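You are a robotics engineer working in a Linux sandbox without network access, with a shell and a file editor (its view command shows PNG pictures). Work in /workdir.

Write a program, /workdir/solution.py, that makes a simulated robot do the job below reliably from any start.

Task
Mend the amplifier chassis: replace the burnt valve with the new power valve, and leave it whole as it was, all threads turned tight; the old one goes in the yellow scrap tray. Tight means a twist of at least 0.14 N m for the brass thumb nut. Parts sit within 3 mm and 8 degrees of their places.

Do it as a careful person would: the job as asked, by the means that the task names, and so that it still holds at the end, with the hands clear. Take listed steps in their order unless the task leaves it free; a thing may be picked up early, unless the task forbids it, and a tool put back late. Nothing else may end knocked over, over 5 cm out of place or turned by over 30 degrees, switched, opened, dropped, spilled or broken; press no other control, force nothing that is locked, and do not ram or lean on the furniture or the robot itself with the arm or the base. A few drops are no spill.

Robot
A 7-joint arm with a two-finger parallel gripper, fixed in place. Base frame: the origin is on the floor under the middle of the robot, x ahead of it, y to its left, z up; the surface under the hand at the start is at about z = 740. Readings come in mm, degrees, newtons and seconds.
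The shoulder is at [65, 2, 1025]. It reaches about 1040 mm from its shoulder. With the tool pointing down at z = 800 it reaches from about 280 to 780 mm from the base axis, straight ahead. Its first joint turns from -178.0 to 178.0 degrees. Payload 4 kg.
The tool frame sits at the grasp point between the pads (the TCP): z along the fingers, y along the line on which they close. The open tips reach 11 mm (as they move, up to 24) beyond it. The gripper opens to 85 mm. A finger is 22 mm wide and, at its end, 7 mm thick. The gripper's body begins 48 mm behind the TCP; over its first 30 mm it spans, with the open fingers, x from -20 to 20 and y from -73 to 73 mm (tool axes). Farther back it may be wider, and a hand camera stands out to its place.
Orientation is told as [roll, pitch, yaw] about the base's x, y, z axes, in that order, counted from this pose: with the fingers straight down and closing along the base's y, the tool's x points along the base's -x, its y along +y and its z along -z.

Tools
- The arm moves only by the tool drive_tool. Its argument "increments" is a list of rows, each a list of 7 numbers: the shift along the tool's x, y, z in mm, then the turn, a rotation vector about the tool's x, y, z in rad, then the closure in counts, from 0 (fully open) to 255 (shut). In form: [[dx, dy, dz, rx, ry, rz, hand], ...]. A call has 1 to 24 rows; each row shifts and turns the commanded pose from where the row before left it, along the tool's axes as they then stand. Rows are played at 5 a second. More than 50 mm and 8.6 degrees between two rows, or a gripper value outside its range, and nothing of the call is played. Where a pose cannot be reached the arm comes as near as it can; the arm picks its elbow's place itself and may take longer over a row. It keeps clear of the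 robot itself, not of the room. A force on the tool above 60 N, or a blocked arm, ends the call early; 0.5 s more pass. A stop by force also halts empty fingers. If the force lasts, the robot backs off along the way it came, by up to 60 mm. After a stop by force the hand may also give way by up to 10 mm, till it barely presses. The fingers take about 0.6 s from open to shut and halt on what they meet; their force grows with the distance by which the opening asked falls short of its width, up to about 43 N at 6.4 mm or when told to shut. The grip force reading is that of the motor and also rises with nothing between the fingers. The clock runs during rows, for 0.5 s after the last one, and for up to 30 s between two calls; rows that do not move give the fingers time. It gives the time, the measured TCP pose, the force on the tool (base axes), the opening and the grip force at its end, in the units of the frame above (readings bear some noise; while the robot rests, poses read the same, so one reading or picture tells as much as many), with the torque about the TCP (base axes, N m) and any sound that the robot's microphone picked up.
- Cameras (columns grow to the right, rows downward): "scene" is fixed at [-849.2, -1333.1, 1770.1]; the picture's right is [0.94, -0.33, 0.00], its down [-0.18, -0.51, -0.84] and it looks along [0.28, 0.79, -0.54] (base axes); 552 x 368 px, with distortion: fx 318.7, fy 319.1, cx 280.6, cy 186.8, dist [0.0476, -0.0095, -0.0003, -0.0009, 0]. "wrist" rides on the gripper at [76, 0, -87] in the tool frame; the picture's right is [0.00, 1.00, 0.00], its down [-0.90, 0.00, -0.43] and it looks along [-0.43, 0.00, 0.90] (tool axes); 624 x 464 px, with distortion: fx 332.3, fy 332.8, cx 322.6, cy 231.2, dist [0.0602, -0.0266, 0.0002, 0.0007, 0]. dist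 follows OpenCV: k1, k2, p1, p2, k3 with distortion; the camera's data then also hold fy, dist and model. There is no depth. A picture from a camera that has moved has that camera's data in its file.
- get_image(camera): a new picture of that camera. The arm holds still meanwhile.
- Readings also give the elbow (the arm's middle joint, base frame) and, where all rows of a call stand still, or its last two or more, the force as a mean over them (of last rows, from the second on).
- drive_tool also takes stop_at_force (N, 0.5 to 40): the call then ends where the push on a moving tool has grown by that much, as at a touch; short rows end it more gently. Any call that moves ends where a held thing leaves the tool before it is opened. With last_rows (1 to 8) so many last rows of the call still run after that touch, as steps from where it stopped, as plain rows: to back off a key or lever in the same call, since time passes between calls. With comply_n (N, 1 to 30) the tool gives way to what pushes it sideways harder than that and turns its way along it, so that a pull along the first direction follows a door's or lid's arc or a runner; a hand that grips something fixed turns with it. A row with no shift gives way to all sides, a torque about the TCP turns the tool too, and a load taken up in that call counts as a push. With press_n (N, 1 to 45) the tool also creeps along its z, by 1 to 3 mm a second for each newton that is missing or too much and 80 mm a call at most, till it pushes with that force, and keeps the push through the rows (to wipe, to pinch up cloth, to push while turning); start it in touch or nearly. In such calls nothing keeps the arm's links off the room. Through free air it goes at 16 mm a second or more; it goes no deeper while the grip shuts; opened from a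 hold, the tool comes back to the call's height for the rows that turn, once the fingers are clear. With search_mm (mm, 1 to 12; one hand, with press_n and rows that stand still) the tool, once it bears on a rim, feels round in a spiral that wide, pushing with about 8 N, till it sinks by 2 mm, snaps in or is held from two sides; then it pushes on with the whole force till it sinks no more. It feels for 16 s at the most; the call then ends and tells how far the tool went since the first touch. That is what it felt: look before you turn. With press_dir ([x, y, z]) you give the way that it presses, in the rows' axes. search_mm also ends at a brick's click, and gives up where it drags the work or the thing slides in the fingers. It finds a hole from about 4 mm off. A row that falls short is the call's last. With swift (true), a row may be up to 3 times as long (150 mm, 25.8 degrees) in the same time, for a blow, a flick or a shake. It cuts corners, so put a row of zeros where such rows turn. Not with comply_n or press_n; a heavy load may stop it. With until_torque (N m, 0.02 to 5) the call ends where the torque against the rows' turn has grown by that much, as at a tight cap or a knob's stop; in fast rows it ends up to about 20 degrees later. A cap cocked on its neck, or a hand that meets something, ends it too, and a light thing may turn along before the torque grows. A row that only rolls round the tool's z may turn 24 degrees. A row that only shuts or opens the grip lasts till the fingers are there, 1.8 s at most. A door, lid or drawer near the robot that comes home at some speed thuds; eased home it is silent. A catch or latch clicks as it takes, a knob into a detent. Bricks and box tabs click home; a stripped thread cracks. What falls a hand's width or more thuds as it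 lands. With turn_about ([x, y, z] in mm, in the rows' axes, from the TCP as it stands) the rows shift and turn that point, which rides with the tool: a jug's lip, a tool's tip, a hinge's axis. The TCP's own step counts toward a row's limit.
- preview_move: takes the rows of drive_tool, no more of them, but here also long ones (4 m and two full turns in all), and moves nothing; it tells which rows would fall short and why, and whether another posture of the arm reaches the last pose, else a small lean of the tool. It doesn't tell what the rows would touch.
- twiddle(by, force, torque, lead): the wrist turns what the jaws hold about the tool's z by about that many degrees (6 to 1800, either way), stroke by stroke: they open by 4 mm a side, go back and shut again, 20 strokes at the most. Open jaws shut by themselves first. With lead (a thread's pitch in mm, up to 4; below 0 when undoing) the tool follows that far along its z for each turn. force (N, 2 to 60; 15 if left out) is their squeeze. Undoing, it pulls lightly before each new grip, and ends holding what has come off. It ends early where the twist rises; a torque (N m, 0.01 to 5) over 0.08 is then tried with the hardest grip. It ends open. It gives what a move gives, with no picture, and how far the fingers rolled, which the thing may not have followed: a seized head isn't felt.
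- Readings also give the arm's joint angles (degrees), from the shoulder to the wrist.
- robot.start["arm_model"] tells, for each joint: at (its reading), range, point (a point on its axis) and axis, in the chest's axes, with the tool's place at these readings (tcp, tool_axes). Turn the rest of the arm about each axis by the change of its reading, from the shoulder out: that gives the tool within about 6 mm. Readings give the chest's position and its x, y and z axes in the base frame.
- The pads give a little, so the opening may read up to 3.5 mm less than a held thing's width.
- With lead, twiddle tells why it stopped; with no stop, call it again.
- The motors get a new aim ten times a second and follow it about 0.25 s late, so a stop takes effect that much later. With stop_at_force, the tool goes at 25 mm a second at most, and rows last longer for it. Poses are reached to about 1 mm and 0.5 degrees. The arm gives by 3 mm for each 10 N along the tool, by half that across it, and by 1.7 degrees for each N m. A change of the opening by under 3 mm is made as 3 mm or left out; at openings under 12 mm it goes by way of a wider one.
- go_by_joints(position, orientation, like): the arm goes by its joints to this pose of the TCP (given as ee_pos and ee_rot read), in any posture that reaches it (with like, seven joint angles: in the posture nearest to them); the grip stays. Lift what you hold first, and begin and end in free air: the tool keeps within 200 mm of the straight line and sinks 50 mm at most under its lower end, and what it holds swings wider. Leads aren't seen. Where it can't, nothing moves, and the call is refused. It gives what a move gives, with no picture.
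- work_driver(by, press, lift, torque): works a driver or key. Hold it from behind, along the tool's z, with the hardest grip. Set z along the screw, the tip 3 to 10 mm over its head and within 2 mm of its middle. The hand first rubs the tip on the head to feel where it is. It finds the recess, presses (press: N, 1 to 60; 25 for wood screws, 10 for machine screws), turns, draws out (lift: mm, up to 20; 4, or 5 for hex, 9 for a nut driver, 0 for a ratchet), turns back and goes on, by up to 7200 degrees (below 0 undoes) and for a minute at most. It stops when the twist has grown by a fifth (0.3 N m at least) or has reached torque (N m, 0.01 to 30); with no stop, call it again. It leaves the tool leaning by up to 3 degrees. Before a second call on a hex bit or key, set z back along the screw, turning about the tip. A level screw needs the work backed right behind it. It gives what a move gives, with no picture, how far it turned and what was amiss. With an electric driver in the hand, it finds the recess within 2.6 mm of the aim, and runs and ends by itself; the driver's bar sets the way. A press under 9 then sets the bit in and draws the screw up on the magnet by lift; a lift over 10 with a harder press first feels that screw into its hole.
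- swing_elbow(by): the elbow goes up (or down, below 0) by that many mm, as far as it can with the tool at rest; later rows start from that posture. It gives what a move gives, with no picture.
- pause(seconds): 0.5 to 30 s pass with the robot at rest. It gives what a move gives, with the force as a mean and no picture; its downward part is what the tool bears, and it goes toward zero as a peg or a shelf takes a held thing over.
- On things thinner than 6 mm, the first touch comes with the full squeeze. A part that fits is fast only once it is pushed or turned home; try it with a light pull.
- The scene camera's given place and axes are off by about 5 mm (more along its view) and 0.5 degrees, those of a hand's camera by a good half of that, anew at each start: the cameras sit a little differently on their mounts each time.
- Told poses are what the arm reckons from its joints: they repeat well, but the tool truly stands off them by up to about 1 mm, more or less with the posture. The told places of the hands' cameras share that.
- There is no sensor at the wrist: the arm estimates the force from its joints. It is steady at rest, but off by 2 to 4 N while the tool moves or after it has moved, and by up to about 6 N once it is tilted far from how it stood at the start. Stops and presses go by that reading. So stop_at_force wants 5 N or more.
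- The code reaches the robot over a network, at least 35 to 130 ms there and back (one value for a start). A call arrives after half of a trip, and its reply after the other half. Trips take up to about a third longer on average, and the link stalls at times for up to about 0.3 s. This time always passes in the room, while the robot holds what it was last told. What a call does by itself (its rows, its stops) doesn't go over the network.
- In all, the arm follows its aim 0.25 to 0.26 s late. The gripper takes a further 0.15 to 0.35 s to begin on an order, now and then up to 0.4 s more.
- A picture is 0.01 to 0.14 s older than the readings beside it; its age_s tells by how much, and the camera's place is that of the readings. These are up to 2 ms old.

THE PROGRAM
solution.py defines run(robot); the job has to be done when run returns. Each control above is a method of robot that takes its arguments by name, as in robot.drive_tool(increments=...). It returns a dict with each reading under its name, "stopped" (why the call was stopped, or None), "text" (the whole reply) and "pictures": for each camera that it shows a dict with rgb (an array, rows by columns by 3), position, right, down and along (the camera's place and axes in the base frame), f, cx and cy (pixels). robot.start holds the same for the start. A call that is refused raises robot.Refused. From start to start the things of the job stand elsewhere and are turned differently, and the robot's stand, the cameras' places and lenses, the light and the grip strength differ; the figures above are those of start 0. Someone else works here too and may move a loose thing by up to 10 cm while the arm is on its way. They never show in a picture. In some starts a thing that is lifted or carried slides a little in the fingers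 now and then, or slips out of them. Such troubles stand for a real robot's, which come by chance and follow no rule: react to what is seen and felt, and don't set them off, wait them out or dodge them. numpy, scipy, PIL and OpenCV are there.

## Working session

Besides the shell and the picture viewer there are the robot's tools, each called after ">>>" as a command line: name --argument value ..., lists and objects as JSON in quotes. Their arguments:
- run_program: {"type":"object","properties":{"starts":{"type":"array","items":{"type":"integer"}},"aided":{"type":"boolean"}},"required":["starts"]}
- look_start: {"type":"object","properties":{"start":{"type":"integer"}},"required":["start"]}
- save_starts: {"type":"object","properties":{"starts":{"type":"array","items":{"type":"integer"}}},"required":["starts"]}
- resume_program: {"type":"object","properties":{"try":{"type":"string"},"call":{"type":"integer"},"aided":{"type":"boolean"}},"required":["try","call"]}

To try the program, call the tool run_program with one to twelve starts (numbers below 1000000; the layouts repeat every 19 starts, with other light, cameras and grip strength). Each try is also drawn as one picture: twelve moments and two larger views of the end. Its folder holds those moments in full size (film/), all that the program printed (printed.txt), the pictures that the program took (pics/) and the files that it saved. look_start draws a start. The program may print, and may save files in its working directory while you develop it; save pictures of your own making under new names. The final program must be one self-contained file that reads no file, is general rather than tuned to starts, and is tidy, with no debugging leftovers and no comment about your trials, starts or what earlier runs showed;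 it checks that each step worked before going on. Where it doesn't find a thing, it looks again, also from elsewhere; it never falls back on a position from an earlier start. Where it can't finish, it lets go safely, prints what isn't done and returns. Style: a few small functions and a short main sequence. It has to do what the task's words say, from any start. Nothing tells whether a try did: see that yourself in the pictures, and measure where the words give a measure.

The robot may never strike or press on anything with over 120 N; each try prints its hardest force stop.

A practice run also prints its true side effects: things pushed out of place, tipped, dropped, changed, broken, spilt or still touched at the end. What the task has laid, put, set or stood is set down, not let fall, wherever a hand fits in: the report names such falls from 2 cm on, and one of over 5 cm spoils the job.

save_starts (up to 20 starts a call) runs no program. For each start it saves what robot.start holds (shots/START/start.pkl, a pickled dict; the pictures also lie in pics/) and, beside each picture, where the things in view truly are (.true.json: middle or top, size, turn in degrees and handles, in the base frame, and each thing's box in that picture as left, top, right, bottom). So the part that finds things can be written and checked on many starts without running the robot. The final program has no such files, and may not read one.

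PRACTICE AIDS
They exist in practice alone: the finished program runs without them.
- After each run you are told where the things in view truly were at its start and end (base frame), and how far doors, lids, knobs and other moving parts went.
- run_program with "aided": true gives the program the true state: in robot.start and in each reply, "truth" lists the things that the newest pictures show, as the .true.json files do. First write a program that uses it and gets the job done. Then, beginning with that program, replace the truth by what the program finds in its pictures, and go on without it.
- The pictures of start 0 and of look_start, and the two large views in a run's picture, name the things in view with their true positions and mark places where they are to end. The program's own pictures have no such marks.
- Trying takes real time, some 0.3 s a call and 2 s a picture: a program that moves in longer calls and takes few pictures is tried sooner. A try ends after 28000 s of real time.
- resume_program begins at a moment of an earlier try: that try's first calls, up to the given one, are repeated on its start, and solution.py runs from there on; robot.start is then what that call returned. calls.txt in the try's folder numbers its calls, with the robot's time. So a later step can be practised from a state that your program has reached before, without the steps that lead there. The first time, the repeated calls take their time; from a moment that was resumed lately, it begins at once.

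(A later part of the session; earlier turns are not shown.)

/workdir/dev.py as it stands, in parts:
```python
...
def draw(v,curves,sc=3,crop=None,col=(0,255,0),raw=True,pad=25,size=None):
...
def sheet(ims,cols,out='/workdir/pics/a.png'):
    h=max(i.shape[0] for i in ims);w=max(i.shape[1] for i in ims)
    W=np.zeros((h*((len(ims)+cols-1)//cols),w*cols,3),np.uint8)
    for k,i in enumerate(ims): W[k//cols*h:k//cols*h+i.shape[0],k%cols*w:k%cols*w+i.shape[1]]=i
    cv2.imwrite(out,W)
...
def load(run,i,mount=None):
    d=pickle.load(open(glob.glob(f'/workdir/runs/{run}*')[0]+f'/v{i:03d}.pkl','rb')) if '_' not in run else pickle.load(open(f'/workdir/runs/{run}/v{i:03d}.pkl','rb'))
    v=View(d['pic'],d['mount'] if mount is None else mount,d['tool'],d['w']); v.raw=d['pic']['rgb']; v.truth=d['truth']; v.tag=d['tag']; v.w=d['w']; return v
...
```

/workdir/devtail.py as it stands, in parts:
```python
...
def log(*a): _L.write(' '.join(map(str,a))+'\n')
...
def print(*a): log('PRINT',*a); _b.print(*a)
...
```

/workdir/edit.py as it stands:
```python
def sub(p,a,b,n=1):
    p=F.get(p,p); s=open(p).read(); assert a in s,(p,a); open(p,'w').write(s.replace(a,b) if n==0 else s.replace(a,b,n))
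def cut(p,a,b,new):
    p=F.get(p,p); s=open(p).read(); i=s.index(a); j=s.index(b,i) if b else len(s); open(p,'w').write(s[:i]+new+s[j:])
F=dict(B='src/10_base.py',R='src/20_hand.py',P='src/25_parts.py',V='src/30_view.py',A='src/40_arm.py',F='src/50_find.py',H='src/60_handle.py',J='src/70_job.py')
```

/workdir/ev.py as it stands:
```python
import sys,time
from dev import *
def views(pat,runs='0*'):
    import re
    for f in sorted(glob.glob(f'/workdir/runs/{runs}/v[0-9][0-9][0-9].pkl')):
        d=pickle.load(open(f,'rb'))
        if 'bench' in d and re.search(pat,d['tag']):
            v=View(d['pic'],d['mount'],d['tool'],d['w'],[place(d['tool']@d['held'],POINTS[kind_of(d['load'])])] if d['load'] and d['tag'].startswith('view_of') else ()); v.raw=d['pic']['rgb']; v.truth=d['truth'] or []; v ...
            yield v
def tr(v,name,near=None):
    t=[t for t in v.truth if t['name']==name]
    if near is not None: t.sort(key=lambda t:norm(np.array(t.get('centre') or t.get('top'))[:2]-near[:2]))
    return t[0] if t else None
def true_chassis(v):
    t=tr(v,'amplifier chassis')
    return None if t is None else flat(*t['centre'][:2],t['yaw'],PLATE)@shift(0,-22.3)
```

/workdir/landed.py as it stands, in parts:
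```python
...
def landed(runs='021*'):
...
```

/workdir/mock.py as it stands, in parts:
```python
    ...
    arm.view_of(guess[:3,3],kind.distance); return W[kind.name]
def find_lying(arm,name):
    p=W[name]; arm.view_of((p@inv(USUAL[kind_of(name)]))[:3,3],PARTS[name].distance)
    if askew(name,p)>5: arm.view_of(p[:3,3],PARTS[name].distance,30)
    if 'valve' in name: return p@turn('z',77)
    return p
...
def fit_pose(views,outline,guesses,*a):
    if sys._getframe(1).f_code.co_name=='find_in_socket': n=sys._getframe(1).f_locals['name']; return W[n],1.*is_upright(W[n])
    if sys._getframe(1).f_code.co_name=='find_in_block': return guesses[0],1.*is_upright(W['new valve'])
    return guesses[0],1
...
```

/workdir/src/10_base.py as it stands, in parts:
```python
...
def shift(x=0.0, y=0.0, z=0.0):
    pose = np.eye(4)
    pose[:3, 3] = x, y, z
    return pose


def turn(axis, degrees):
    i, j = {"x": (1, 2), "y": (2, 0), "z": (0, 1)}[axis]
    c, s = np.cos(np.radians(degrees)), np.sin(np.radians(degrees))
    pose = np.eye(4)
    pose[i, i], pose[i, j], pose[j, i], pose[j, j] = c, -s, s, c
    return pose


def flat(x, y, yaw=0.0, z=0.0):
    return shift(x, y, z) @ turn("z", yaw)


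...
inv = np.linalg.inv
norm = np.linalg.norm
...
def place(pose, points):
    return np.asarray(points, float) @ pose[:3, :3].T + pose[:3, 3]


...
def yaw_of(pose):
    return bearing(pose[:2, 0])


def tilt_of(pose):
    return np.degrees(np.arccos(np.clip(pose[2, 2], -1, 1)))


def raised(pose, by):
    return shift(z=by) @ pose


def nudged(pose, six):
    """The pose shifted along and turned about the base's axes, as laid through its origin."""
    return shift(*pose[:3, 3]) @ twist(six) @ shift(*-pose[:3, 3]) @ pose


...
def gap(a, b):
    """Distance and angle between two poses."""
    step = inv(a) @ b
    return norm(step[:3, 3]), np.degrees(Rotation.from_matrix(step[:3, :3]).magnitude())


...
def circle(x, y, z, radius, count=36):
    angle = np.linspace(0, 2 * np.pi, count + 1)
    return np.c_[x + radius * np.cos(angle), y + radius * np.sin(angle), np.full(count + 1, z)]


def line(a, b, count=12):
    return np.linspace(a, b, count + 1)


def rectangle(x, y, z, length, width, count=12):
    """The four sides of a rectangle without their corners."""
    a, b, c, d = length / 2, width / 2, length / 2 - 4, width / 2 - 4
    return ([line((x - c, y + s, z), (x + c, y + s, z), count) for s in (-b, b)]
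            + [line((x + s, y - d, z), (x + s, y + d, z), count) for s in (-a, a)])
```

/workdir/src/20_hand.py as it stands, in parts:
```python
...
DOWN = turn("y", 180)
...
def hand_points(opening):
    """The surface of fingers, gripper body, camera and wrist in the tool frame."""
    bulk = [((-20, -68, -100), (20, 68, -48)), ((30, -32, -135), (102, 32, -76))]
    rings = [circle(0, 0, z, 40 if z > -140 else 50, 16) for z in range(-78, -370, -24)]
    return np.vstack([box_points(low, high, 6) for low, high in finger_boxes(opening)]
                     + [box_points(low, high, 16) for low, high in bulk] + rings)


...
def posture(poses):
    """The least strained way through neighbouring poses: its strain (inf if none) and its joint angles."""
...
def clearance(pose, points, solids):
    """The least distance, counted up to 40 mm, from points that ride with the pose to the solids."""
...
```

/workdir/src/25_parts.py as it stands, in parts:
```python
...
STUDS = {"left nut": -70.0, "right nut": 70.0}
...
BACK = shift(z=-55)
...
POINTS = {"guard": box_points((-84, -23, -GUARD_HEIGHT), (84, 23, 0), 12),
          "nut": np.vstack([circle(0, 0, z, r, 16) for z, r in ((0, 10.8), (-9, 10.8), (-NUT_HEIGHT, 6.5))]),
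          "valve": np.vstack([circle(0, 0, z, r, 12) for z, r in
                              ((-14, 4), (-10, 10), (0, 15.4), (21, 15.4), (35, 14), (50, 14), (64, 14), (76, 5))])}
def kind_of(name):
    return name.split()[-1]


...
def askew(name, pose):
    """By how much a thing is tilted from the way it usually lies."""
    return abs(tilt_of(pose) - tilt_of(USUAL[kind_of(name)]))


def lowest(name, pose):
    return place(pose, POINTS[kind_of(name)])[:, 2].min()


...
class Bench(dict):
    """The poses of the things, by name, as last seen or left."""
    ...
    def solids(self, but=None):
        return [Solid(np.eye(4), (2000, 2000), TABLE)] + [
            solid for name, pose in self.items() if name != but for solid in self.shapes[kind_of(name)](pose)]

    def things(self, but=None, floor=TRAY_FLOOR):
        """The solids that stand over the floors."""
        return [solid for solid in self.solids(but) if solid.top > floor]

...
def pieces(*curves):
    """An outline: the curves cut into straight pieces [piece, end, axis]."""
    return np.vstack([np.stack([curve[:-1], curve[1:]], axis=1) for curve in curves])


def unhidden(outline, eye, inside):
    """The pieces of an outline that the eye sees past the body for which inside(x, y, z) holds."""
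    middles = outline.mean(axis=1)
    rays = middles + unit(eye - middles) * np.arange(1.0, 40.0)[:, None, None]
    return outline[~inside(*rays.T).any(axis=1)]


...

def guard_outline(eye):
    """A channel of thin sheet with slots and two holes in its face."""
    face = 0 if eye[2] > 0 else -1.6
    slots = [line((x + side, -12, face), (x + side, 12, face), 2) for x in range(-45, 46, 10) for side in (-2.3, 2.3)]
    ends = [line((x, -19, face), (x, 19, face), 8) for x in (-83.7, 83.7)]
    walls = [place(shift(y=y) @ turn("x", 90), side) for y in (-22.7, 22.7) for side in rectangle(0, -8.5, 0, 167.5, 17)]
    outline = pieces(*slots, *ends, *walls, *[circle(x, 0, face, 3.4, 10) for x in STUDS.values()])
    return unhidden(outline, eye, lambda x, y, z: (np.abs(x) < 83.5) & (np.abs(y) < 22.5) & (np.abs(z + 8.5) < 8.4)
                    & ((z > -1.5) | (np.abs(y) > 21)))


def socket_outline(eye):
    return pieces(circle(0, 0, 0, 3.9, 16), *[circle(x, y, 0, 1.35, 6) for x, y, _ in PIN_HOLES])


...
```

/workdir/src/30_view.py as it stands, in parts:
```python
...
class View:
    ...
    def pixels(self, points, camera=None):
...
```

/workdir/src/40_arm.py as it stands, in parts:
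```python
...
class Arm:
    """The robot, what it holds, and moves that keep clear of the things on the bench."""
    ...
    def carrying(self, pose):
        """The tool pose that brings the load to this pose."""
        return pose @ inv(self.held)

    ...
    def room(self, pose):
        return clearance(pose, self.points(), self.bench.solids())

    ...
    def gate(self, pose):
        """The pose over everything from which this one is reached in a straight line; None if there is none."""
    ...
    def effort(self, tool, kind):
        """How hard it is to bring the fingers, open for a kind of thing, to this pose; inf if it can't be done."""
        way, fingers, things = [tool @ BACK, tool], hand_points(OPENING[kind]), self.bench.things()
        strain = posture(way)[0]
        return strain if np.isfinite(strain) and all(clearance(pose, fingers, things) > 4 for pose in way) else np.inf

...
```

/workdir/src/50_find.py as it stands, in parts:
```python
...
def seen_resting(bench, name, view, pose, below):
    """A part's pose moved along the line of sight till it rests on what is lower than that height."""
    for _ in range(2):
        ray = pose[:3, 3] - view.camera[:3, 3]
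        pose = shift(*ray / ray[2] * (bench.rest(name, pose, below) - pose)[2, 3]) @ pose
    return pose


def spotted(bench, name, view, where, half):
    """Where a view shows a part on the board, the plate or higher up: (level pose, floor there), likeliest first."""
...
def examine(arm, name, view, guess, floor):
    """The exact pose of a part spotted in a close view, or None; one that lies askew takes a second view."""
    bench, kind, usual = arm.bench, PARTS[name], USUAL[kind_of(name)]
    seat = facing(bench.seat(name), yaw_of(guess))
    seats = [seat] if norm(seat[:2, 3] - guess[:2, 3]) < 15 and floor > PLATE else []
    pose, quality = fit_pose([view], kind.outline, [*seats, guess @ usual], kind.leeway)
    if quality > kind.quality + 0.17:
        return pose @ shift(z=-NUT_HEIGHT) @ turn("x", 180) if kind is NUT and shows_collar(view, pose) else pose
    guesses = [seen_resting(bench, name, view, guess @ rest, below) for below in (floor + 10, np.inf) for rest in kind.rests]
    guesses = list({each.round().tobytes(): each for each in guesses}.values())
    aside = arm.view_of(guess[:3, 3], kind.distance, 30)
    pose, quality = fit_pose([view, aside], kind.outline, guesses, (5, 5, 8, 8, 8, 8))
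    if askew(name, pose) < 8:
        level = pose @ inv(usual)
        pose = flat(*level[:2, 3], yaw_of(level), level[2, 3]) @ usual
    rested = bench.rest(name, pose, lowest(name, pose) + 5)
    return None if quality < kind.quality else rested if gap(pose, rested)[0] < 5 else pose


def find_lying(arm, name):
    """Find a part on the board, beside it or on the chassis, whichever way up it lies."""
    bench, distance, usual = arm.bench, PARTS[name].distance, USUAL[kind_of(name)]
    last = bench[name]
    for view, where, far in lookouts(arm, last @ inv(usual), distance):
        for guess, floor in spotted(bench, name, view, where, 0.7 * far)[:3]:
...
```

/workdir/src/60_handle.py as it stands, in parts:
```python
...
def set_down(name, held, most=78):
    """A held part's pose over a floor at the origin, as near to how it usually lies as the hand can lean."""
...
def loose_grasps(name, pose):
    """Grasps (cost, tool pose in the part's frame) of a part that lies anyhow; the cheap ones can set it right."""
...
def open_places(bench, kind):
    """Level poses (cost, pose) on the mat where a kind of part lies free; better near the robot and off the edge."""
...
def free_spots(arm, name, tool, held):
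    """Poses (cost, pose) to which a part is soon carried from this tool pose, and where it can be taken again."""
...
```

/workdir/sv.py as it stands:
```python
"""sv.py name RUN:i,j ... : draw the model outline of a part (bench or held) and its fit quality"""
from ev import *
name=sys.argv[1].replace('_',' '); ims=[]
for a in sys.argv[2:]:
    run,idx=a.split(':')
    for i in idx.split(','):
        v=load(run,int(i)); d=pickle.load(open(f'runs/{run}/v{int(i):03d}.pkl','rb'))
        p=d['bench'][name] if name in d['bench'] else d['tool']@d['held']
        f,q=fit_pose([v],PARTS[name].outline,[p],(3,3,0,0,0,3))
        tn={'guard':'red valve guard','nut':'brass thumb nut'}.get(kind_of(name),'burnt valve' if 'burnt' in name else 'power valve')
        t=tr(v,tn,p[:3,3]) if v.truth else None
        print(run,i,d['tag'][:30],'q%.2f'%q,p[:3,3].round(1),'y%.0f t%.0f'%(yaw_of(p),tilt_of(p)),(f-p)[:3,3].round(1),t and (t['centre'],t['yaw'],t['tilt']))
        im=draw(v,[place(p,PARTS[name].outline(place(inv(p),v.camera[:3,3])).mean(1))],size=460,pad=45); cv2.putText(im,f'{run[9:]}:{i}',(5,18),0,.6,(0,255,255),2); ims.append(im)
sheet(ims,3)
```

View /workdir/pics/a.png

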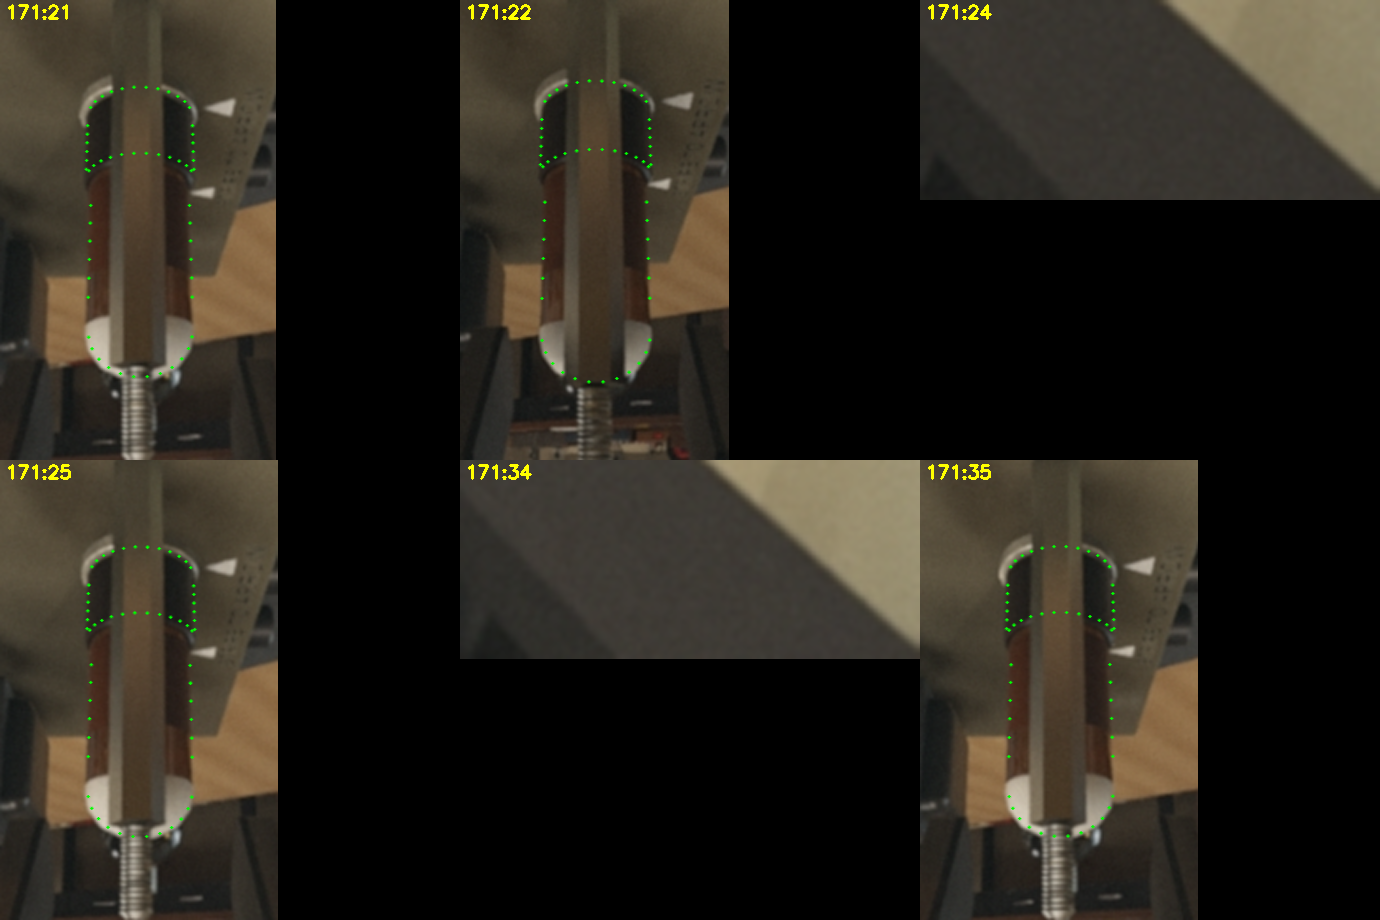

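```bash
cd /workdir && python3 - <<'E'
from edit import *
sub('P','''for side in (-2.3, 2.3)]''','''for side in (-2, 2)]''')
sub('P','''for x in (-83.7, 83.7)]''','''for x in (-84, 84)]''')
sub('P','''    walls = [place(shift(y=y) @ turn("x", 90), side) for y in (-22.7, 22.7) for side in rectangle(0, -8.5, 0, 167.5, 17)]''','''    walls = [place(shift(y=y) @ turn("x", 90), side) for y in (-23, 23) for side in rectangle(0, -8.5, 0, 168, 17)]''')
E
cat > t60.py <<'E'
from ev import *
import re
pats={'reach':'reach_for<take<(fit|remove)_guard','held':'check_load<fit_guard'}
for k,pat in pats.items():
    R=[]
    for v in views(pat,'02[0-5]*'):
        p=v.d['bench']['guard'] if k=='reach' else v.d['tool']@v.d['held']
        if tilt_of(p)>5: continue
        f,q=fit_pose([v],guard_outline,[p],(3,3,0,0,0,3) if k=='reach' else (2,2,3,1,1,1))
        f2,q2=fit_pose([v],guard_outline,[p@shift(10)],(3,3,0,0,0,3)) if k=='reach' else (0,0)
        R.append((q,q2))
        if q<.7: print(v.id,'%.2f'%q)
    print(k,len(R),np.percentile(R,[0,5,25,50,95,100],axis=0).T)
E
python3 t60.py
```

```text
020_start118:032 0.39
020_start130:044 0.54
025_start166:062 0.40
025_start174:028 0.65
reach 126 [[0.39 0.75 0.87 0.9  0.98 0.99]
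 [0.4  0.48 0.52 0.56 0.62 0.65]]
020_start121:033 0.57
023_start152:036 0.54
023_start160:057 0.63
held 27 [[0.54 0.59 0.88 0.91 0.97 0.99]
 [0.   0.   0.   0.   0.   0.  ]]
```

```bash
cd /workdir && cat > st.py <<'E'
"""rebuild an Arm from a recorded view"""
from ev import *
class R0:
    class Refused(Exception): pass
def arm_at(run,i):
    d=pickle.load(open(f'/workdir/runs/{run}/v{i:03d}.pkl','rb'))
    t=d['tool']; r=R0(); q=posture([t])[1][0]
    r.start={'ee_pos':t[:3,3].tolist(),'ee_rot':Rotation.from_matrix((t@DOWN)[:3,:3]).as_euler('xyz',degrees=True),'gripper_width':d['w'],'joint angles':q}
    a=Arm(r,Bench(d['bench'])); a.load,a.held=d['load'],d['held']; return a
E
cat > t61.py <<'E'
from st import *
for run,i in (('025_start165',47),('025_start171',56)):
    a=arm_at(run,i); print(run,a.load,a.width,'grasp',inv(a.held).round(2),sep='\n')
    rest=set_down('guard',a.held); print('rest tilt',tilt_of(rest),'pitch',np.degrees(np.arcsin(rest[2,0])),'low',lowest('guard',rest),'tool tilt',180-tilt_of(rest@inv(a.held)))
    again=sorted(loose_grasps('guard',rest),key=lambda o:o[0])[:4]; print('again',[round(c,1) for c,g in again])
    P=list(open_places(a.bench,'guard')); print('open',len(P))
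    E=[a.effort(s@rest@inv(a.held),'guard') for c,s in P]; S=[posture([s@rest@inv(a.held)])[0] for c,s in P]; print('reach',np.isfinite(S).sum(),'effort ok',np.isfinite(E).sum())
    sp=list(islice(free_spots(a,'guard',a.pose,a.held),250)); print('spots',len(sp))
    for c,s in sp[:5]:
        t=a.carrying(s); bare=hand_points(round(a.width)+9); poses=[raised(t,30),t,t@BACK]
        print('  ',round(c,1),posture(poses)[0],[round(clearance(p,bare,a.bench.solids()),1) for p in poses],[round(clearance(p,bare,a.bench.things()),1) for p in poses],a.room(poses[0]),a.gate(poses[0]) is not None)
E
python3 t61.py
```

```text
025_start165
guard
46.0
grasp
[[  0.98  -0.    -0.21 -51.62]
 [  0.     1.    -0.     0.56]
 [  0.21   0.     0.98 -25.29]
 [  0.     0.     0.     1.  ]]
rest tilt 90.03834339197057 pitch 89.08432736064374 low 0.0 tool tilt 77.99999962365575
again [np.float64(1.2), np.float64(1.7), np.float64(1.8), np.float64(1.8)]
open 148
reach 60 effort ok 6
spots 0
025_start171
guard
46.3
grasp
[[ -0.53   0.    -0.85  69.2 ]
 [ -0.    -1.    -0.    -0.36]
 [ -0.85   0.     0.53 -22.15]
 [  0.     0.     0.     1.  ]]
rest tilt 43.86309585253546 pitch 43.86308060430961 low 0.0 tool tilt 77.99999990816094
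again [np.float64(0.3), np.float64(0.3), np.float64(0.4), np.float64(0.4)]
open 90
reach 59 effort ok 1
spots 1
   10.7 4.487907467508309 [np.float64(16.2), np.float64(9.3), np.float64(31.7)] [np.float64(16.2), np.float64(9.3), np.float64(36.8)] 18.147922188478578 False
```

```bash
cd /workdir && python3 sv.py guard 025_start172:37,38,40 025_start166:61,62 023_start152:36; grep -n "no way" -B6 runs/025_start172/log.txt | cut -c1-220 | head -24
```

```text
025_start172 37 view_of<examine<find_lying<loc q0.27 [109.3 534.  822. ] y166 t0 [ 1.6 -2.   0. ] ([94.0, 521.0, 813.0], -14.0, 91)
025_start172 38 reach_for<take<lay_out<remove_ q0.49 [100.4 531.6 899.5] y-15 t89 [-1.5  0.6  0. ] ([94.0, 521.0, 813.0], -14.0, 91)
025_start172 40 view_of<lookouts<find_lying<lo q0.70 [100.4 531.6 899.5] y-15 t89 [ 6.5 -2.9  0. ] ([94.0, 521.0, 813.0], -14.0, 91)
025_start166 61 reach_for<take<fit_guard q0.91 [437.3 -10.9 767. ] y-120 t0 [-0.3  0.2  0. ] ([436.0, -11.0, 759.0], -120.0, 0)
025_start166 62 reach_for<take<fit_guard q0.40 [437.3 -10.9 767. ] y-120 t0 [-1.  -0.7  0. ] ([459.0, 9.0, 759.0], -121.0, 0)
023_start152 36 check_load<fit_guard q0.39 [405.4 -78.  937.8] y55 t0 [ 0.7 -0.7  0. ] ([406.0, -79.0, 925.0], -125.0, 0)
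324-  [look 96] view_of<examine<find_lying<locate
325-    t1164 W1605 move<go_up<travel [128.1, 549.4, 954.4] [0.1, -12.6, -104.9] F [-1.0, -0.9, -0.9] Tz 0.18 w 58.5 q [81, 47, -2, 51, 0, 92, -7] 
326-    t1170 W1610 by_joints<swing<travel [144.0, 520.9, 966.0] [0.2, 17.5, -14.9] F [-0.3, -0.2, 0.1] Tz 0.05 w 58.9 q [71, 33, 0, 77, -19, 71, 101] 
327-  [look 97] view_of<find_lying<locate<locate
328-    t1173 W1614 move<travel<view_of [72.0, 550.3, 970.7] [0.4, -12.5, -30.4] F [-0.4, 1.4, 0.2] Tz 0.26 w 58.9 q [100, 41, 13, 61, 2, 83, 59] 
329-  [look 98] view_of<examine<find_lying<locate
330:PRINT Trouble: there is no way to the next pose.
--
385-  [look 121] view_of<examine<find_lying<locate
386-    t1488 W2061 move<travel<view_of [143.2, 529.6, 911.9] [0.2, 17.7, -15.1] F [0.0, -1.4, 1.0] Tz 0.01 w 58.9 q [58, 40, -22, 80, -3, 61, 91] 
387-  [look 122] view_of<find_lying<locate<locate
388-    t1491 W2066 move<travel<view_of [93.4, 531.8, 915.0] [0.1, -12.5, -30.1] F [0.2, 0.1, -0.3] Tz 0.13 w 58.9 q [89, 41, -5, 72, 14, 74, 51] 
389-  [look 123] view_of<examine<find_lying<locate
390-    t1513 W2102 move<go_up<travel [93.1, 532.1, 954.9] [0.1, -12.4, -30.0] F [0.0, 0.4, -1.2] Tz 0.29 w 58.9 q [89, 39, -6, 68, 14, 80, 52] 
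391:PRINT Trouble: there is no way to the next pose.
--
438-  [look 144] view_of<examine<find_lying<locate
439-    t1809 W2519 move<travel<view_of [141.0, 530.3, 911.8] [0.2, 17.7, -15.1] F [-1.1, -0.5, -0.7] Tz -0.07 w 58.9 q [57, 40, -23, 80, -3, 61, 90] 
440-  [look 145] view_of<find_lying<locate<locate
441-    t1812 W2524 move<travel<view_of [92.1, 532.2, 914.7] [-0.1, -12.6, -29.8] F [0.0, 0.9, 0.7] Tz 0.19 w 58.9 q [89, 41, -6, 71, 15, 74, 50] 
442-  [look 146] view_of<examine<find_lying<locate
443-    t1838 W2574 move<go_up<travel [92.2, 532.4, 954.5] [-0.1, -12.5, -29.8] F [-0.4, 1.0, -0.1] Tz 0.18 w 58.9 q [88, 39, -7, 67, 15, 80, 52] 
444:PRINT Trouble: there is no way to the next pose.
```

View /workdir/pics/a.png

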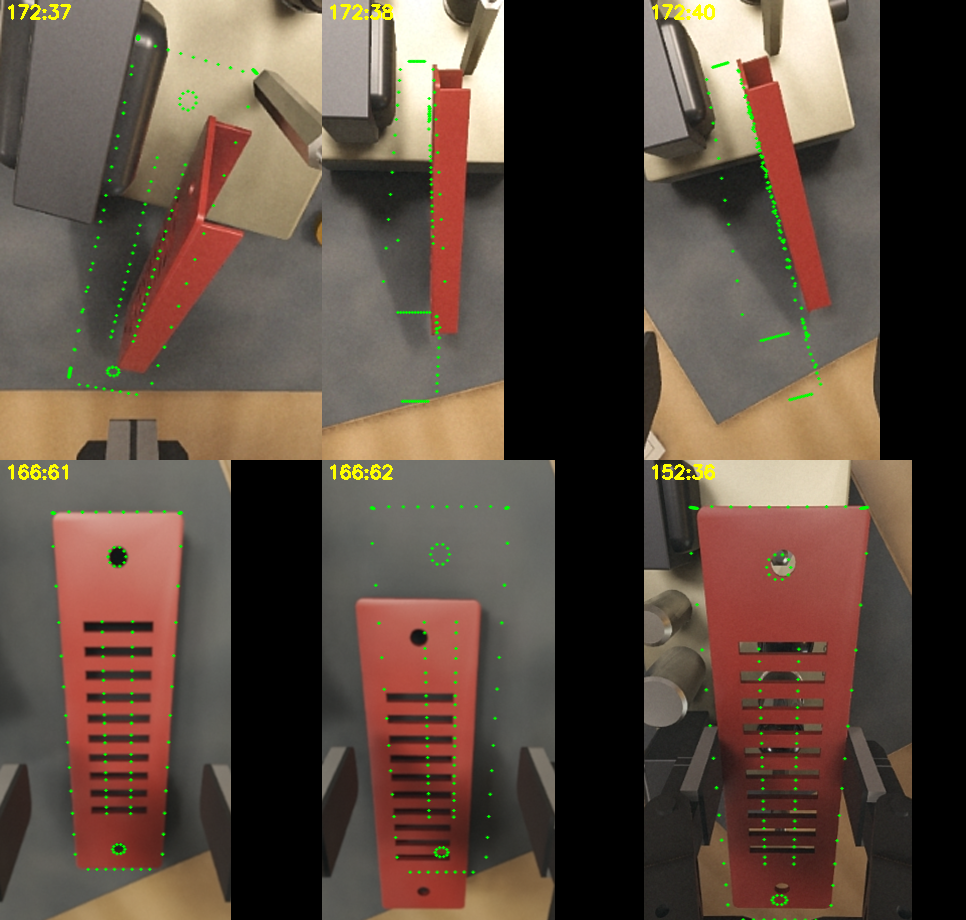

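```bash
cd /workdir && cat landed.py | head -30; python3 e_land.py guard 2>&1 | cut -c1-170
```

```text
from ev import *
import re
def landed(runs='021*'):
    for f in sorted(glob.glob(f'/workdir/runs/{runs}/log.txt')):
        run=f.split('/')[-2]
        for l in open(f):
            m=re.match(r'LANDED (.*?) chassis \[(.*?)\] board \[(.*?)\] tilt (\S+) z (\[.*?\]) yaw (\S+) view (\d+)',l)
            if m:
                i=int(m[7]); vs=[]
                for k in (i-1,i,i+1):
                    try: d=pickle.load(open(f'/workdir/runs/{run}/v{k:03d}.pkl','rb'))
                    except: continue
                    if 'record' in d['tag']:
                        v=View(d['pic'],d['mount'],d['tool'],d['w']); v.raw=d['pic']['rgb']; v.truth=d['truth']; v.d=d; v.id=f'{run[9:]}:{k}'; vs.append(v)
                c=place(vs[0].d['bench']['chassis'],np.array(m[2].split(),float))
                yield m[1],c,float(m[4]),float(m[6]),vs
if __name__=='__main__':
    ims=[]; S=int(sys.argv[4]) if len(sys.argv)>4 else 125
    for name,c,tilt,yaw,vs in landed():
        if re.search(sys.argv[1],name) and eval(sys.argv[2]) and c[2]>700 and len(vs)==3:
            r=float(sys.argv[3])
            for v in vs[1:]:
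                p=v.pixels(c); k=r*332/norm(v.camera[:3,3]-c)
                M=np.array([[S/k,0,S-p[0]*S/k],[0,S/k,S-p[1]*S/k]])
                im=cv2.warpAffine(np.uint8(v.raw)[...,::-1],M,(2*S,2*S),flags=cv2.INTER_CUBIC); cv2.putText(im,f'{v.id} t{tilt:.0f}',(3,15),0,.5,(0,255,255),1); ims.append(im)
    sheet(ims,750//S)
126:30 guard z759 t180 far408 rank 0/13 dz8 | floor 750 q[np.float64(0.55), np.float64(0.9)] t180 err [ 1.6 -0.2 -0.1] 5s
133:22 guard z759 t0 far408 rank 0/16 dz8 | floor 750 q[np.float64(1.0)] t0 err [ 0.   1.4 -0.5] 3s
134:23 guard z759 t0 far413 rank 0/13 dz8 | floor 750 q[np.float64(0.98)] t0 err [ 1.1  0.1 -0.5] 3s
135:20 guard z885 t0 far284 rank 0/10 dz25 | floor 893 q[np.float64(0.95)] t0 err [ 0.6  0.6 -0.5] 4s
136:22 guard z759 t180 far411 rank 0/13 dz8 | floor 750 q[np.float64(0.56), np.float64(0.84)] t179 err [-0.8 -1.2  0.3] 24s
137:32 guard z759 t0 far409 rank 0/11 dz8 | floor 750 q[np.float64(0.99)] t0 err [-1.6 -0.5 -0.5] 5s
138:26 guard z759 t180 far418 rank 0/14 dz8 | floor 750 q[np.float64(0.54), np.float64(0.88)] t179 err [-1.6  1.8  0.1] 7s
139:23 guard z759 t0 far405 rank 0/14 dz8 | floor 750 q[np.float64(1.0)] t0 err [-0.4 -0.9 -0.5] 5s
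141:25 guard z816 t85 far346 rank 0/10 dz-49 | floor 750 q[np.float64(0.37), np.float64(0.61)] t92 err [-17.9   4.   41.2] 33s
142:23 guard z885 t0 far281 rank 0/10 dz25 | floor 893 q[np.float64(0.95)] t0 err [ 0.9 -0.  -0.5] 3s
144:32 guard z759 t0 far408 rank 0/10 dz8 | floor 750 q[np.float64(0.92)] t0 err [-0.  -1.8 -0.5] 3s
146:23 guard z885 t0 far285 rank 0/11 dz25 | floor 893 q[np.float64(0.94)] t0 err [ 1.   0.6 -0.5] 3s
```

```bash
cd /workdir && python3 - <<'E'
from edit import *
cut('P','def guard_outline(eye):','def socket_outline','''def guard_outline(eye):
    """A channel of thin sheet with slots and two holes in its face, which don't show from the side."""
    face = 0 if eye[2] > 0 else -1.6
    slots = [line((x + side, -12, face), (x + side, 12, face), 2) for x in range(-45, 46, 10) for side in (-2, 2)]
    holes = [circle(x, 0, face, 3.4, 10) for x in STUDS.values()]
    ends = [line((x, -19, face), (x, 19, face), 8) for x in (-84, 84)]
    walls = [place(shift(y=y) @ turn("x", 90), side) for y in (-23, 23) for side in rectangle(0, -8.5, 0, 168, 17)]
    outline = pieces(*ends, *walls, *(slots + holes if abs(eye[2]) > norm(eye) / 3 else []))
    return unhidden(outline, eye, lambda x, y, z: (np.abs(x) < 83.5) & (np.abs(y) < 22.5) & (np.abs(z + 8.5) < 8.4)
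                    & ((z > -1.5) | (np.abs(y) > 21)))


''')
E
cat > t62.py <<'E'
from ev import *
class A:
    def __init__(s,b,v): s.bench=b; s.v=v
    def view_of(s,*a): return s.v
def ld(run,i):
    v=load(run,i); v.d=pickle.load(open(f'runs/{run}/v{i:03d}.pkl','rb')); return v
ims=[]
for run,i,j in (('025_start172',36,37),('021_start141',26,27),('025_start174',31,32)):
    v,w=ld(run,i),ld(run,j); b=Bench(v.d['bench']); t=tr(v,'red valve guard'); c=np.array(t['centre']); b['guard']=shift(*c)
    print(run,v.tag[:40],t['centre'],t['yaw'],t['tilt'])
    for g,fl in spotted(b,'guard',v,shift(*c),50)[:1]:
        t0=time.time(); p=examine(A(b,w),'guard',v,g,fl)
        print('  ',g[:3,3].round(),yaw_of(g).round(),fl,p is not None and (place(p,(0,0,-8.5)).round(),yaw_of(p).round(),tilt_of(p).round(),np.degrees(np.arcsin(p[2,0])).round()),time.time()-t0)
        if p is None: p=g
        for x in (v,w): ims.append(draw(x,[place(p,guard_outline(place(inv(p),x.camera[:3,3])).mean(1))],size=400,pad=40))
sheet(ims,4)
E
python3 t62.py
```

```text
025_start172 view_of<find_lying<locate<locate [94.0, 521.0, 813.0] -14.0 91
   [100. 535. 822.] 164.0 805.0 False 24.022756814956665
021_start141 view_of<record<carry_and_drop<guard [586.0, 266.0, 816.0] -93.0 85
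   [596. 264. 767.] 88.0 750.0 (array([587., 265., 808.]), np.float64(87.0), np.float64(85.0), np.float64(35.0)) 20.716987371444702
025_start174 view_of<find_lying<locate<locate [220.0, -290.0, 749.0] -155.0 0
   [ 246. -280.  767.] 24.0 750.0 (array([ 233., -288.,  833.]), np.float64(29.0), np.float64(88.0), np.float64(65.0)) 9.976104259490967
```

View /workdir/pics/a.png

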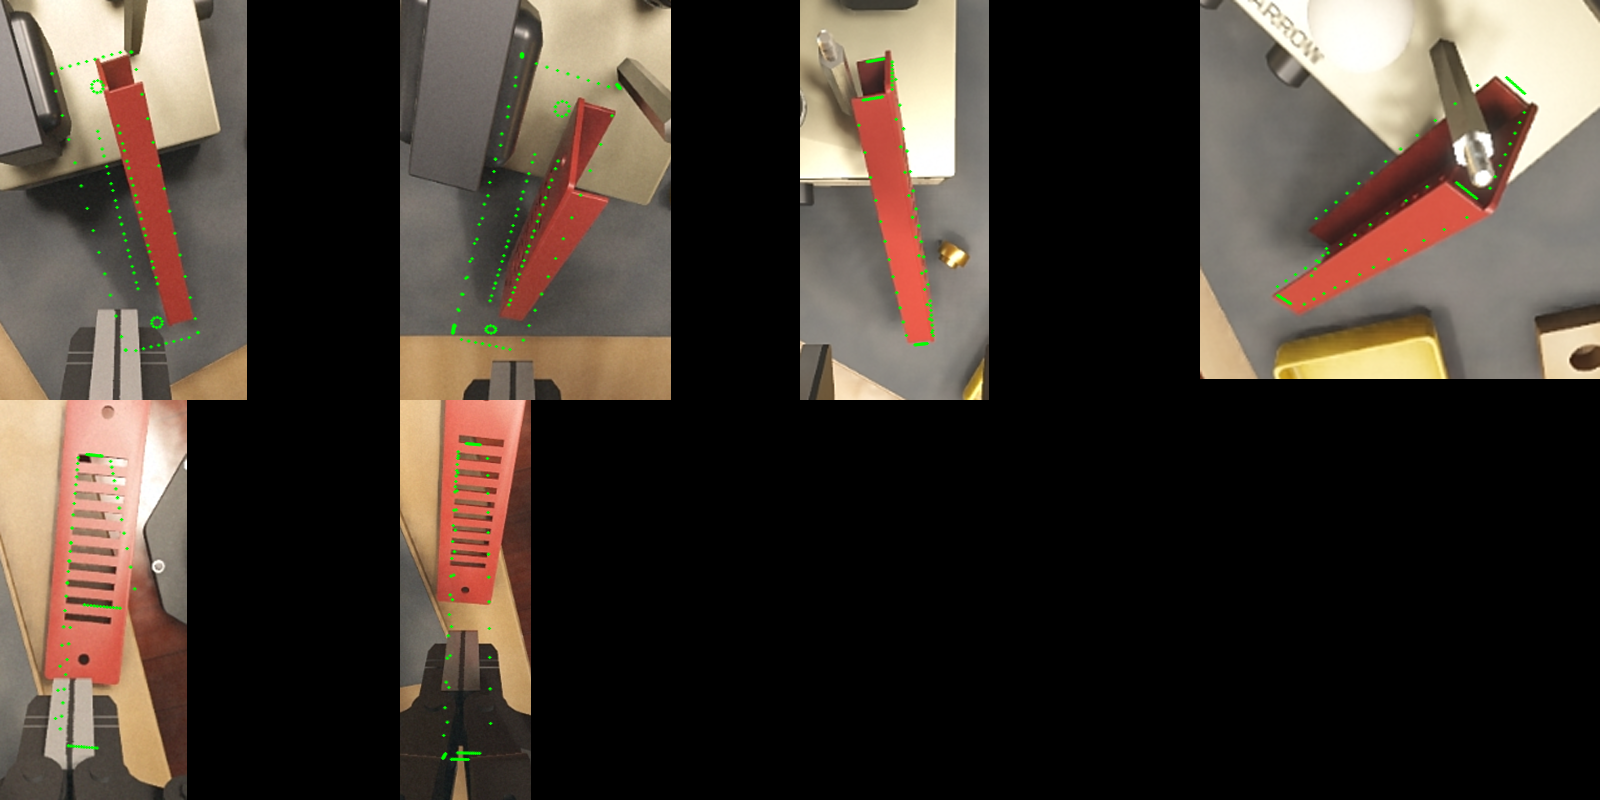

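```bash
cd /workdir && cat > t63.py <<'E'
from ev import *
from landed import landed
def ld(run,i):
    v=load(run,i); v.d=pickle.load(open(f'runs/{run}/v{i:03d}.pkl','rb')); return v
def on_red(views, guess):
    fields=[]
    for view in views:
        r,g,b=np.log(view.rgb+8).transpose(2,0,1)
        fields.append(cv2.distanceTransform(np.uint8(~(r-3*g+2*b>0.3)),cv2.DIST_L2,3))
    def misses(six):
        points=place(nudged(guess,six),POINTS['guard'])
        return np.concatenate([map_coordinates(field,view.pixels(points).T[::-1],order=1,mode='nearest') for view,field in zip(views,fields)])
    fit=least_squares(misses,np.zeros(6),loss='soft_l1',max_nfev=30)
    return nudged(guess,fit.x),fit.cost
from scipy.ndimage import map_coordinates
cases=[(ld(r,i),ld(r,j)) for r,i,j in (('025_start172',36,37),('025_start174',31,32),('025_start165',39,40),('025_start171',52,53))]
cases+=[vs[1:] for name,c,tilt,yaw,vs in landed() if name=='guard' and len(vs)==3 and tilt>5]
ims=[]
for v,w in cases:
    b=Bench(v.d['bench']); t=tr(v,'red valve guard'); c=np.array(t['centre']); b['guard']=shift(*c)
    for g,fl in spotted(b,'guard',v,shift(*c),50)[:1]:
        t0=time.time()
        F=[on_red([v,w],g@turn('y',p)@turn('x',r)@shift(z=8.5)) for p in (-30,0,30) for r in (0,90)]
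        G=[f@shift(z=-8.5)@turn('x',r)@shift(z=8.5) for f,k in sorted(F,key=lambda f:f[1]) for r in (0,180)]
        t1=time.time()
        p,q=fit_pose([v,w],guard_outline,G,(5,5,8,8,8,8))
        print(t['centre'],t['yaw'],t['tilt'],'|',place(p,(0,0,-8.5)).round(),yaw_of(p).round(),tilt_of(p).round(),np.degrees(np.arcsin(p[2,0])).round(),'q%.2f'%q,[round(k) for f,k in F],'%.1f %.1f'%(t1-t0,time.time()-t1))
        for x in (v,w):
            r,gg,bb=np.log(x.rgb+8).transpose(2,0,1); x.raw=x.raw.copy(); x.raw[(r-3*gg+2*bb>0.3)]//=np.array([1,2,1],np.uint8)
            ims.append(draw(x,[place(p,guard_outline(place(inv(p),x.camera[:3,3])).mean(1))],size=300,pad=30))
sheet(ims,4)
E
python3 t63.py
```

```text
[94.0, 521.0, 813.0] -14.0 91 | [ 83. 523. 780.] 166.0 98.0 -32.0 q0.54 [329, 330, 22, 24, 40, 80] 0.5 6.5
[220.0, -290.0, 749.0] -155.0 0 | [ 254. -283.  683.] 50.0 99.0 80.0 q0.69 [161, 217, 328, 419, 93, 435] 0.3 3.5
[288.0, -643.0, 759.0] 131.0 180 | [ 288. -644.  759.] 131.0 179.0 0.0 q0.86 [250, 379, 236, 53, 236, 66] 0.3 0.5
[489.0, -208.0, 759.0] -114.0 180 | [ 496. -212.  721.] 71.0 73.0 -5.0 q0.51 [91, 105, 141, 243, 140, 110] 0.5 5.0
[164.0, 434.0, 759.0] -37.0 180 | [165. 434. 744.] 143.0 2.0 0.0 q0.95 [475, 313, 460, 291, 420, 274] 0.4 0.5
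[441.0, -345.0, 759.0] 145.0 180 | [ 440. -346.  759.] 145.0 179.0 -0.0 q0.84 [333, 327, 293, 354, 293, 398] 0.4 5.5
[565.0, 90.0, 759.0] -147.0 180 | [564.  92. 759.] 33.0 179.0 -0.0 q0.89 [30, 16, 43, 11, 47, 9] 0.3 0.4
[586.0, 266.0, 816.0] -93.0 85 | [587. 265. 813.] 87.0 85.0 35.0 q0.72 [303, 237, 258, 258, 236, 1574] 0.3 3.3
```

View /workdir/pics/a.png

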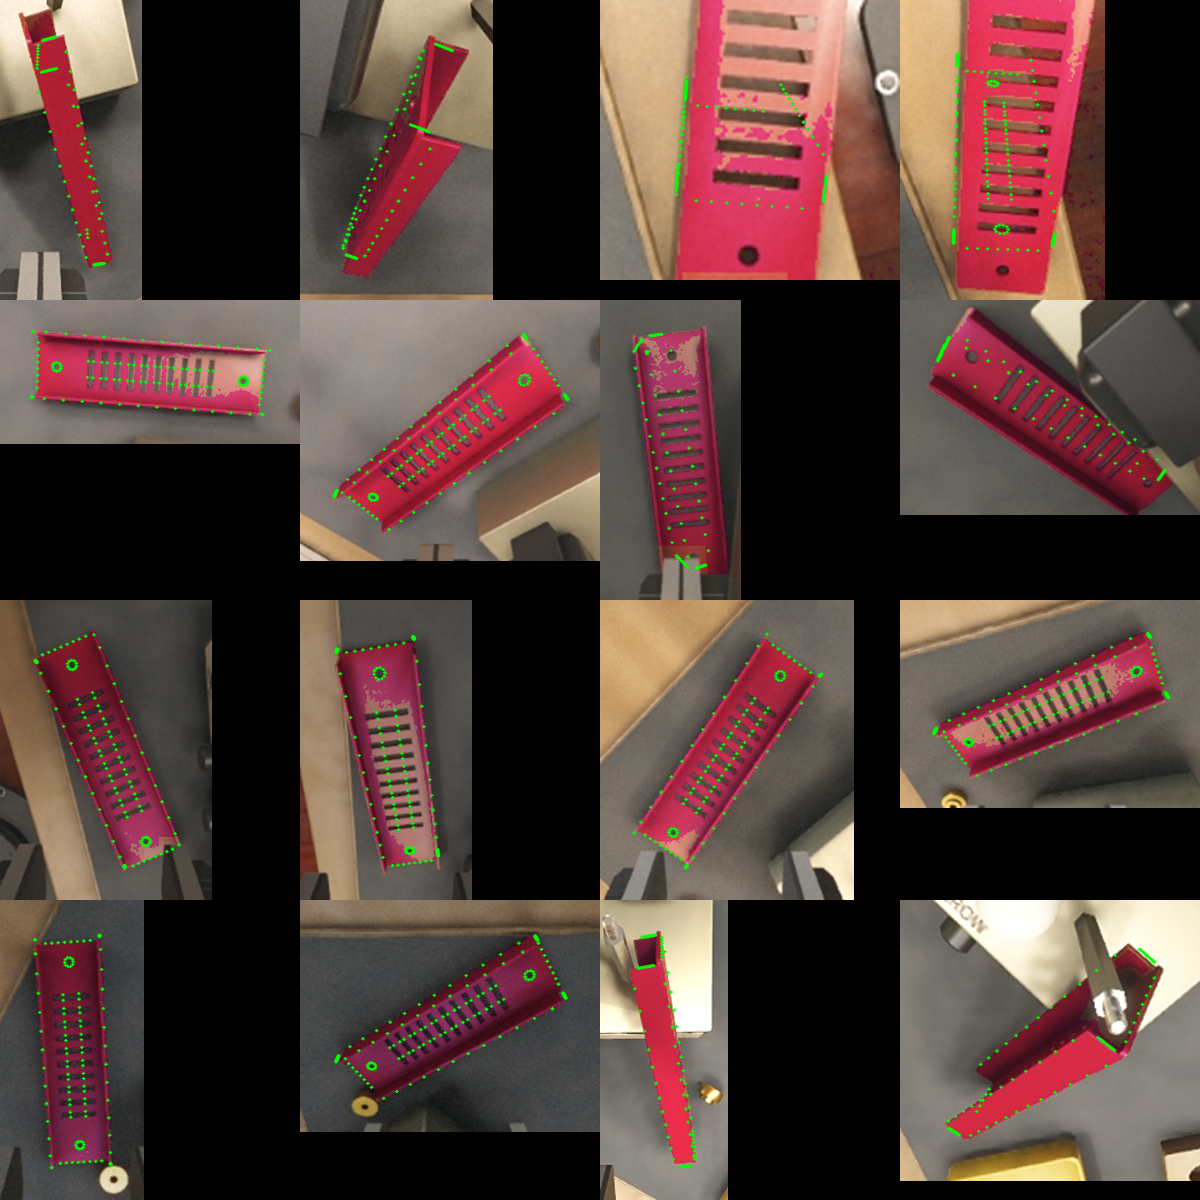

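```bash
cd /workdir && python3 - <<'E'
from edit import *
cut('F','    guesses = [seen_resting(bench, name, view, guess @ rest, below)','def find_lying','''    guesses = [seen_resting(bench, name, view, guess @ rest, below)
               for below in (floor + 10, np.inf) for rest in kind.rests]
    guesses = list({each.round().tobytes(): each for each in guesses}.values())
    aside = arm.view_of(guess[:3, 3], kind.distance, 30)
    far = max(5, kind.size / 6)
    pose, quality = fit_pose([view, aside], kind.outline, guesses, (far, far, far, 8, 8, 8))
    if askew(name, pose) < 8:
        level = pose @ inv(usual)
        pose = flat(*level[:2, 3], yaw_of(level), level[2, 3]) @ usual
    if quality < kind.quality or abs(clearance(pose, POINTS[kind_of(name)], bench.solids(name))) > 9:
        return None
    rested = bench.rest(name, pose, lowest(name, pose) + 5)
    return rested if gap(pose, rested)[0] < 5 else pose


''')
E
export OMP_NUM_THREADS=1; (python3 t62.py > o1.txt 2>&1 & python3 e_land.py 'guard|valve' > o2.txt 2>&1; wait); cat o1.txt; sed 's/np.float64//g' o2.txt | cut -c1-150
```

```text
025_start172 view_of<find_lying<locate<locate [94.0, 521.0, 813.0] -14.0 91
   [100. 535. 822.] 164.0 805.0 (array([ 97., 522., 811.]), np.float64(166.0), np.float64(90.0), np.float64(-29.0)) 23.440297603607178
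021_start141 view_of<record<carry_and_drop<guard [586.0, 266.0, 816.0] -93.0 85
   [596. 264. 767.] 88.0 750.0 (array([587., 265., 818.]), np.float64(87.0), np.float64(85.0), np.float64(35.0)) 27.58189558982849
025_start174 view_of<find_lying<locate<locate [220.0, -290.0, 749.0] -155.0 0
   [ 246. -280.  767.] 24.0 750.0 False 14.082601070404053
126:30 guard z759 t180 far408 rank 0/13 dz8 | floor 750 q[(0.55), (0.91)] t180 err [ 1.6 -0.2 -0.1] 6s
133:22 guard z759 t0 far408 rank 0/16 dz8 | floor 750 q[(1.0)] t0 err [ 0.   1.4 -0.5] 3s
133:33 new v z765 t92 far411 rank 1/8 dz0 | floor 750 q[(0.92)] t92 err [0.3 1.5 0.1] 10s
134:23 guard z759 t0 far413 rank 0/13 dz8 | floor 750 q[(0.98)] t0 err [ 1.1  0.1 -0.5] 3s
134:31 burnt z821 t92 far355 rank 0/6 dz-1 | floor 805 q[(0.9)] t92 err [ 2.5 -0.2 -0.9] 12s
135:20 guard z885 t0 far284 rank 0/10 dz25 | floor 893 q[(0.95)] t0 err [ 0.6  0.6 -0.5] 4s
136:22 guard z759 t180 far411 rank 0/13 dz8 | floor 750 q[(0.56), (0.83)] t179 err [-0.8 -1.2  0.3] 16s
136:26 burnt z823 t95 far345 rank 0/7 dz-3 | floor 805 q[(0.85)] t92 err [-1.6 -0.5 -2.9] 12s
136:39 new v z812 t0 far351 rank None/4 | close: none 12s
137:32 guard z759 t0 far409 rank 0/11 dz8 | floor 750 q[(0.99)] t0 err [-1.6 -0.5 -0.5] 4s
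137:37 burnt z765 t92 far415 rank 0/7 dz0 | floor 750 q[(0.88)] t92 err [-1.4  0.6  0.1] 12s
137:42 new v z854 t16 far314 rank 7/18 dz-34 | floor 805 q[(0.53), (0.49)] None 14s
138:26 guard z759 t180 far418 rank 0/14 dz8 | floor 750 q[(0.54), (0.88)] t179 err [-1.6  1.8  0.1] 7s
138:30 burnt z762 t105 far416 rank 0/3 dz2 | floor 750 q[(0.6), (0.86)] None 11s
139:23 guard z759 t0 far405 rank 0/14 dz8 | floor 750 q[(1.0)] t0 err [-0.4 -0.9 -0.5] 5s
139:43 new v z777 t114 far391 rank 0/1 dz-12 | floor 750 q[(0.5), (0.86)] t115 err [-0.7 -1.5 -0.5] 16s
141:25 guard z816 t85 far346 rank 0/10 dz-49 | floor 750 q[(0.37), (0.53)] None 24s
141:29 burnt z784 t128 far383 rank 0/8 dz-19 | floor 750 q[(0.62), (0.88)] t129 err [ 2.2 -0.9 -2. ] 11s
142:23 guard z885 t0 far281 rank 0/10 dz25 | floor 893 q[(0.95)] t0 err [ 0.9 -0.  -0.5] 3s
144:32 guard z759 t0 far408 rank 0/10 dz8 | floor 750 q[(0.92)] t0 err [-0.  -1.8 -0.5] 5s
144:39 burnt z821 t95 far360 rank 0/12 dz-1 | floor 805 q[(0.82)] t92 err [ 0.6 -2.5 -1. ] 16s
146:23 guard z885 t0 far285 rank 0/11 dz25 | floor 893 q[(0.94)] t0 err [ 1.   0.6 -0.5] 5s
```

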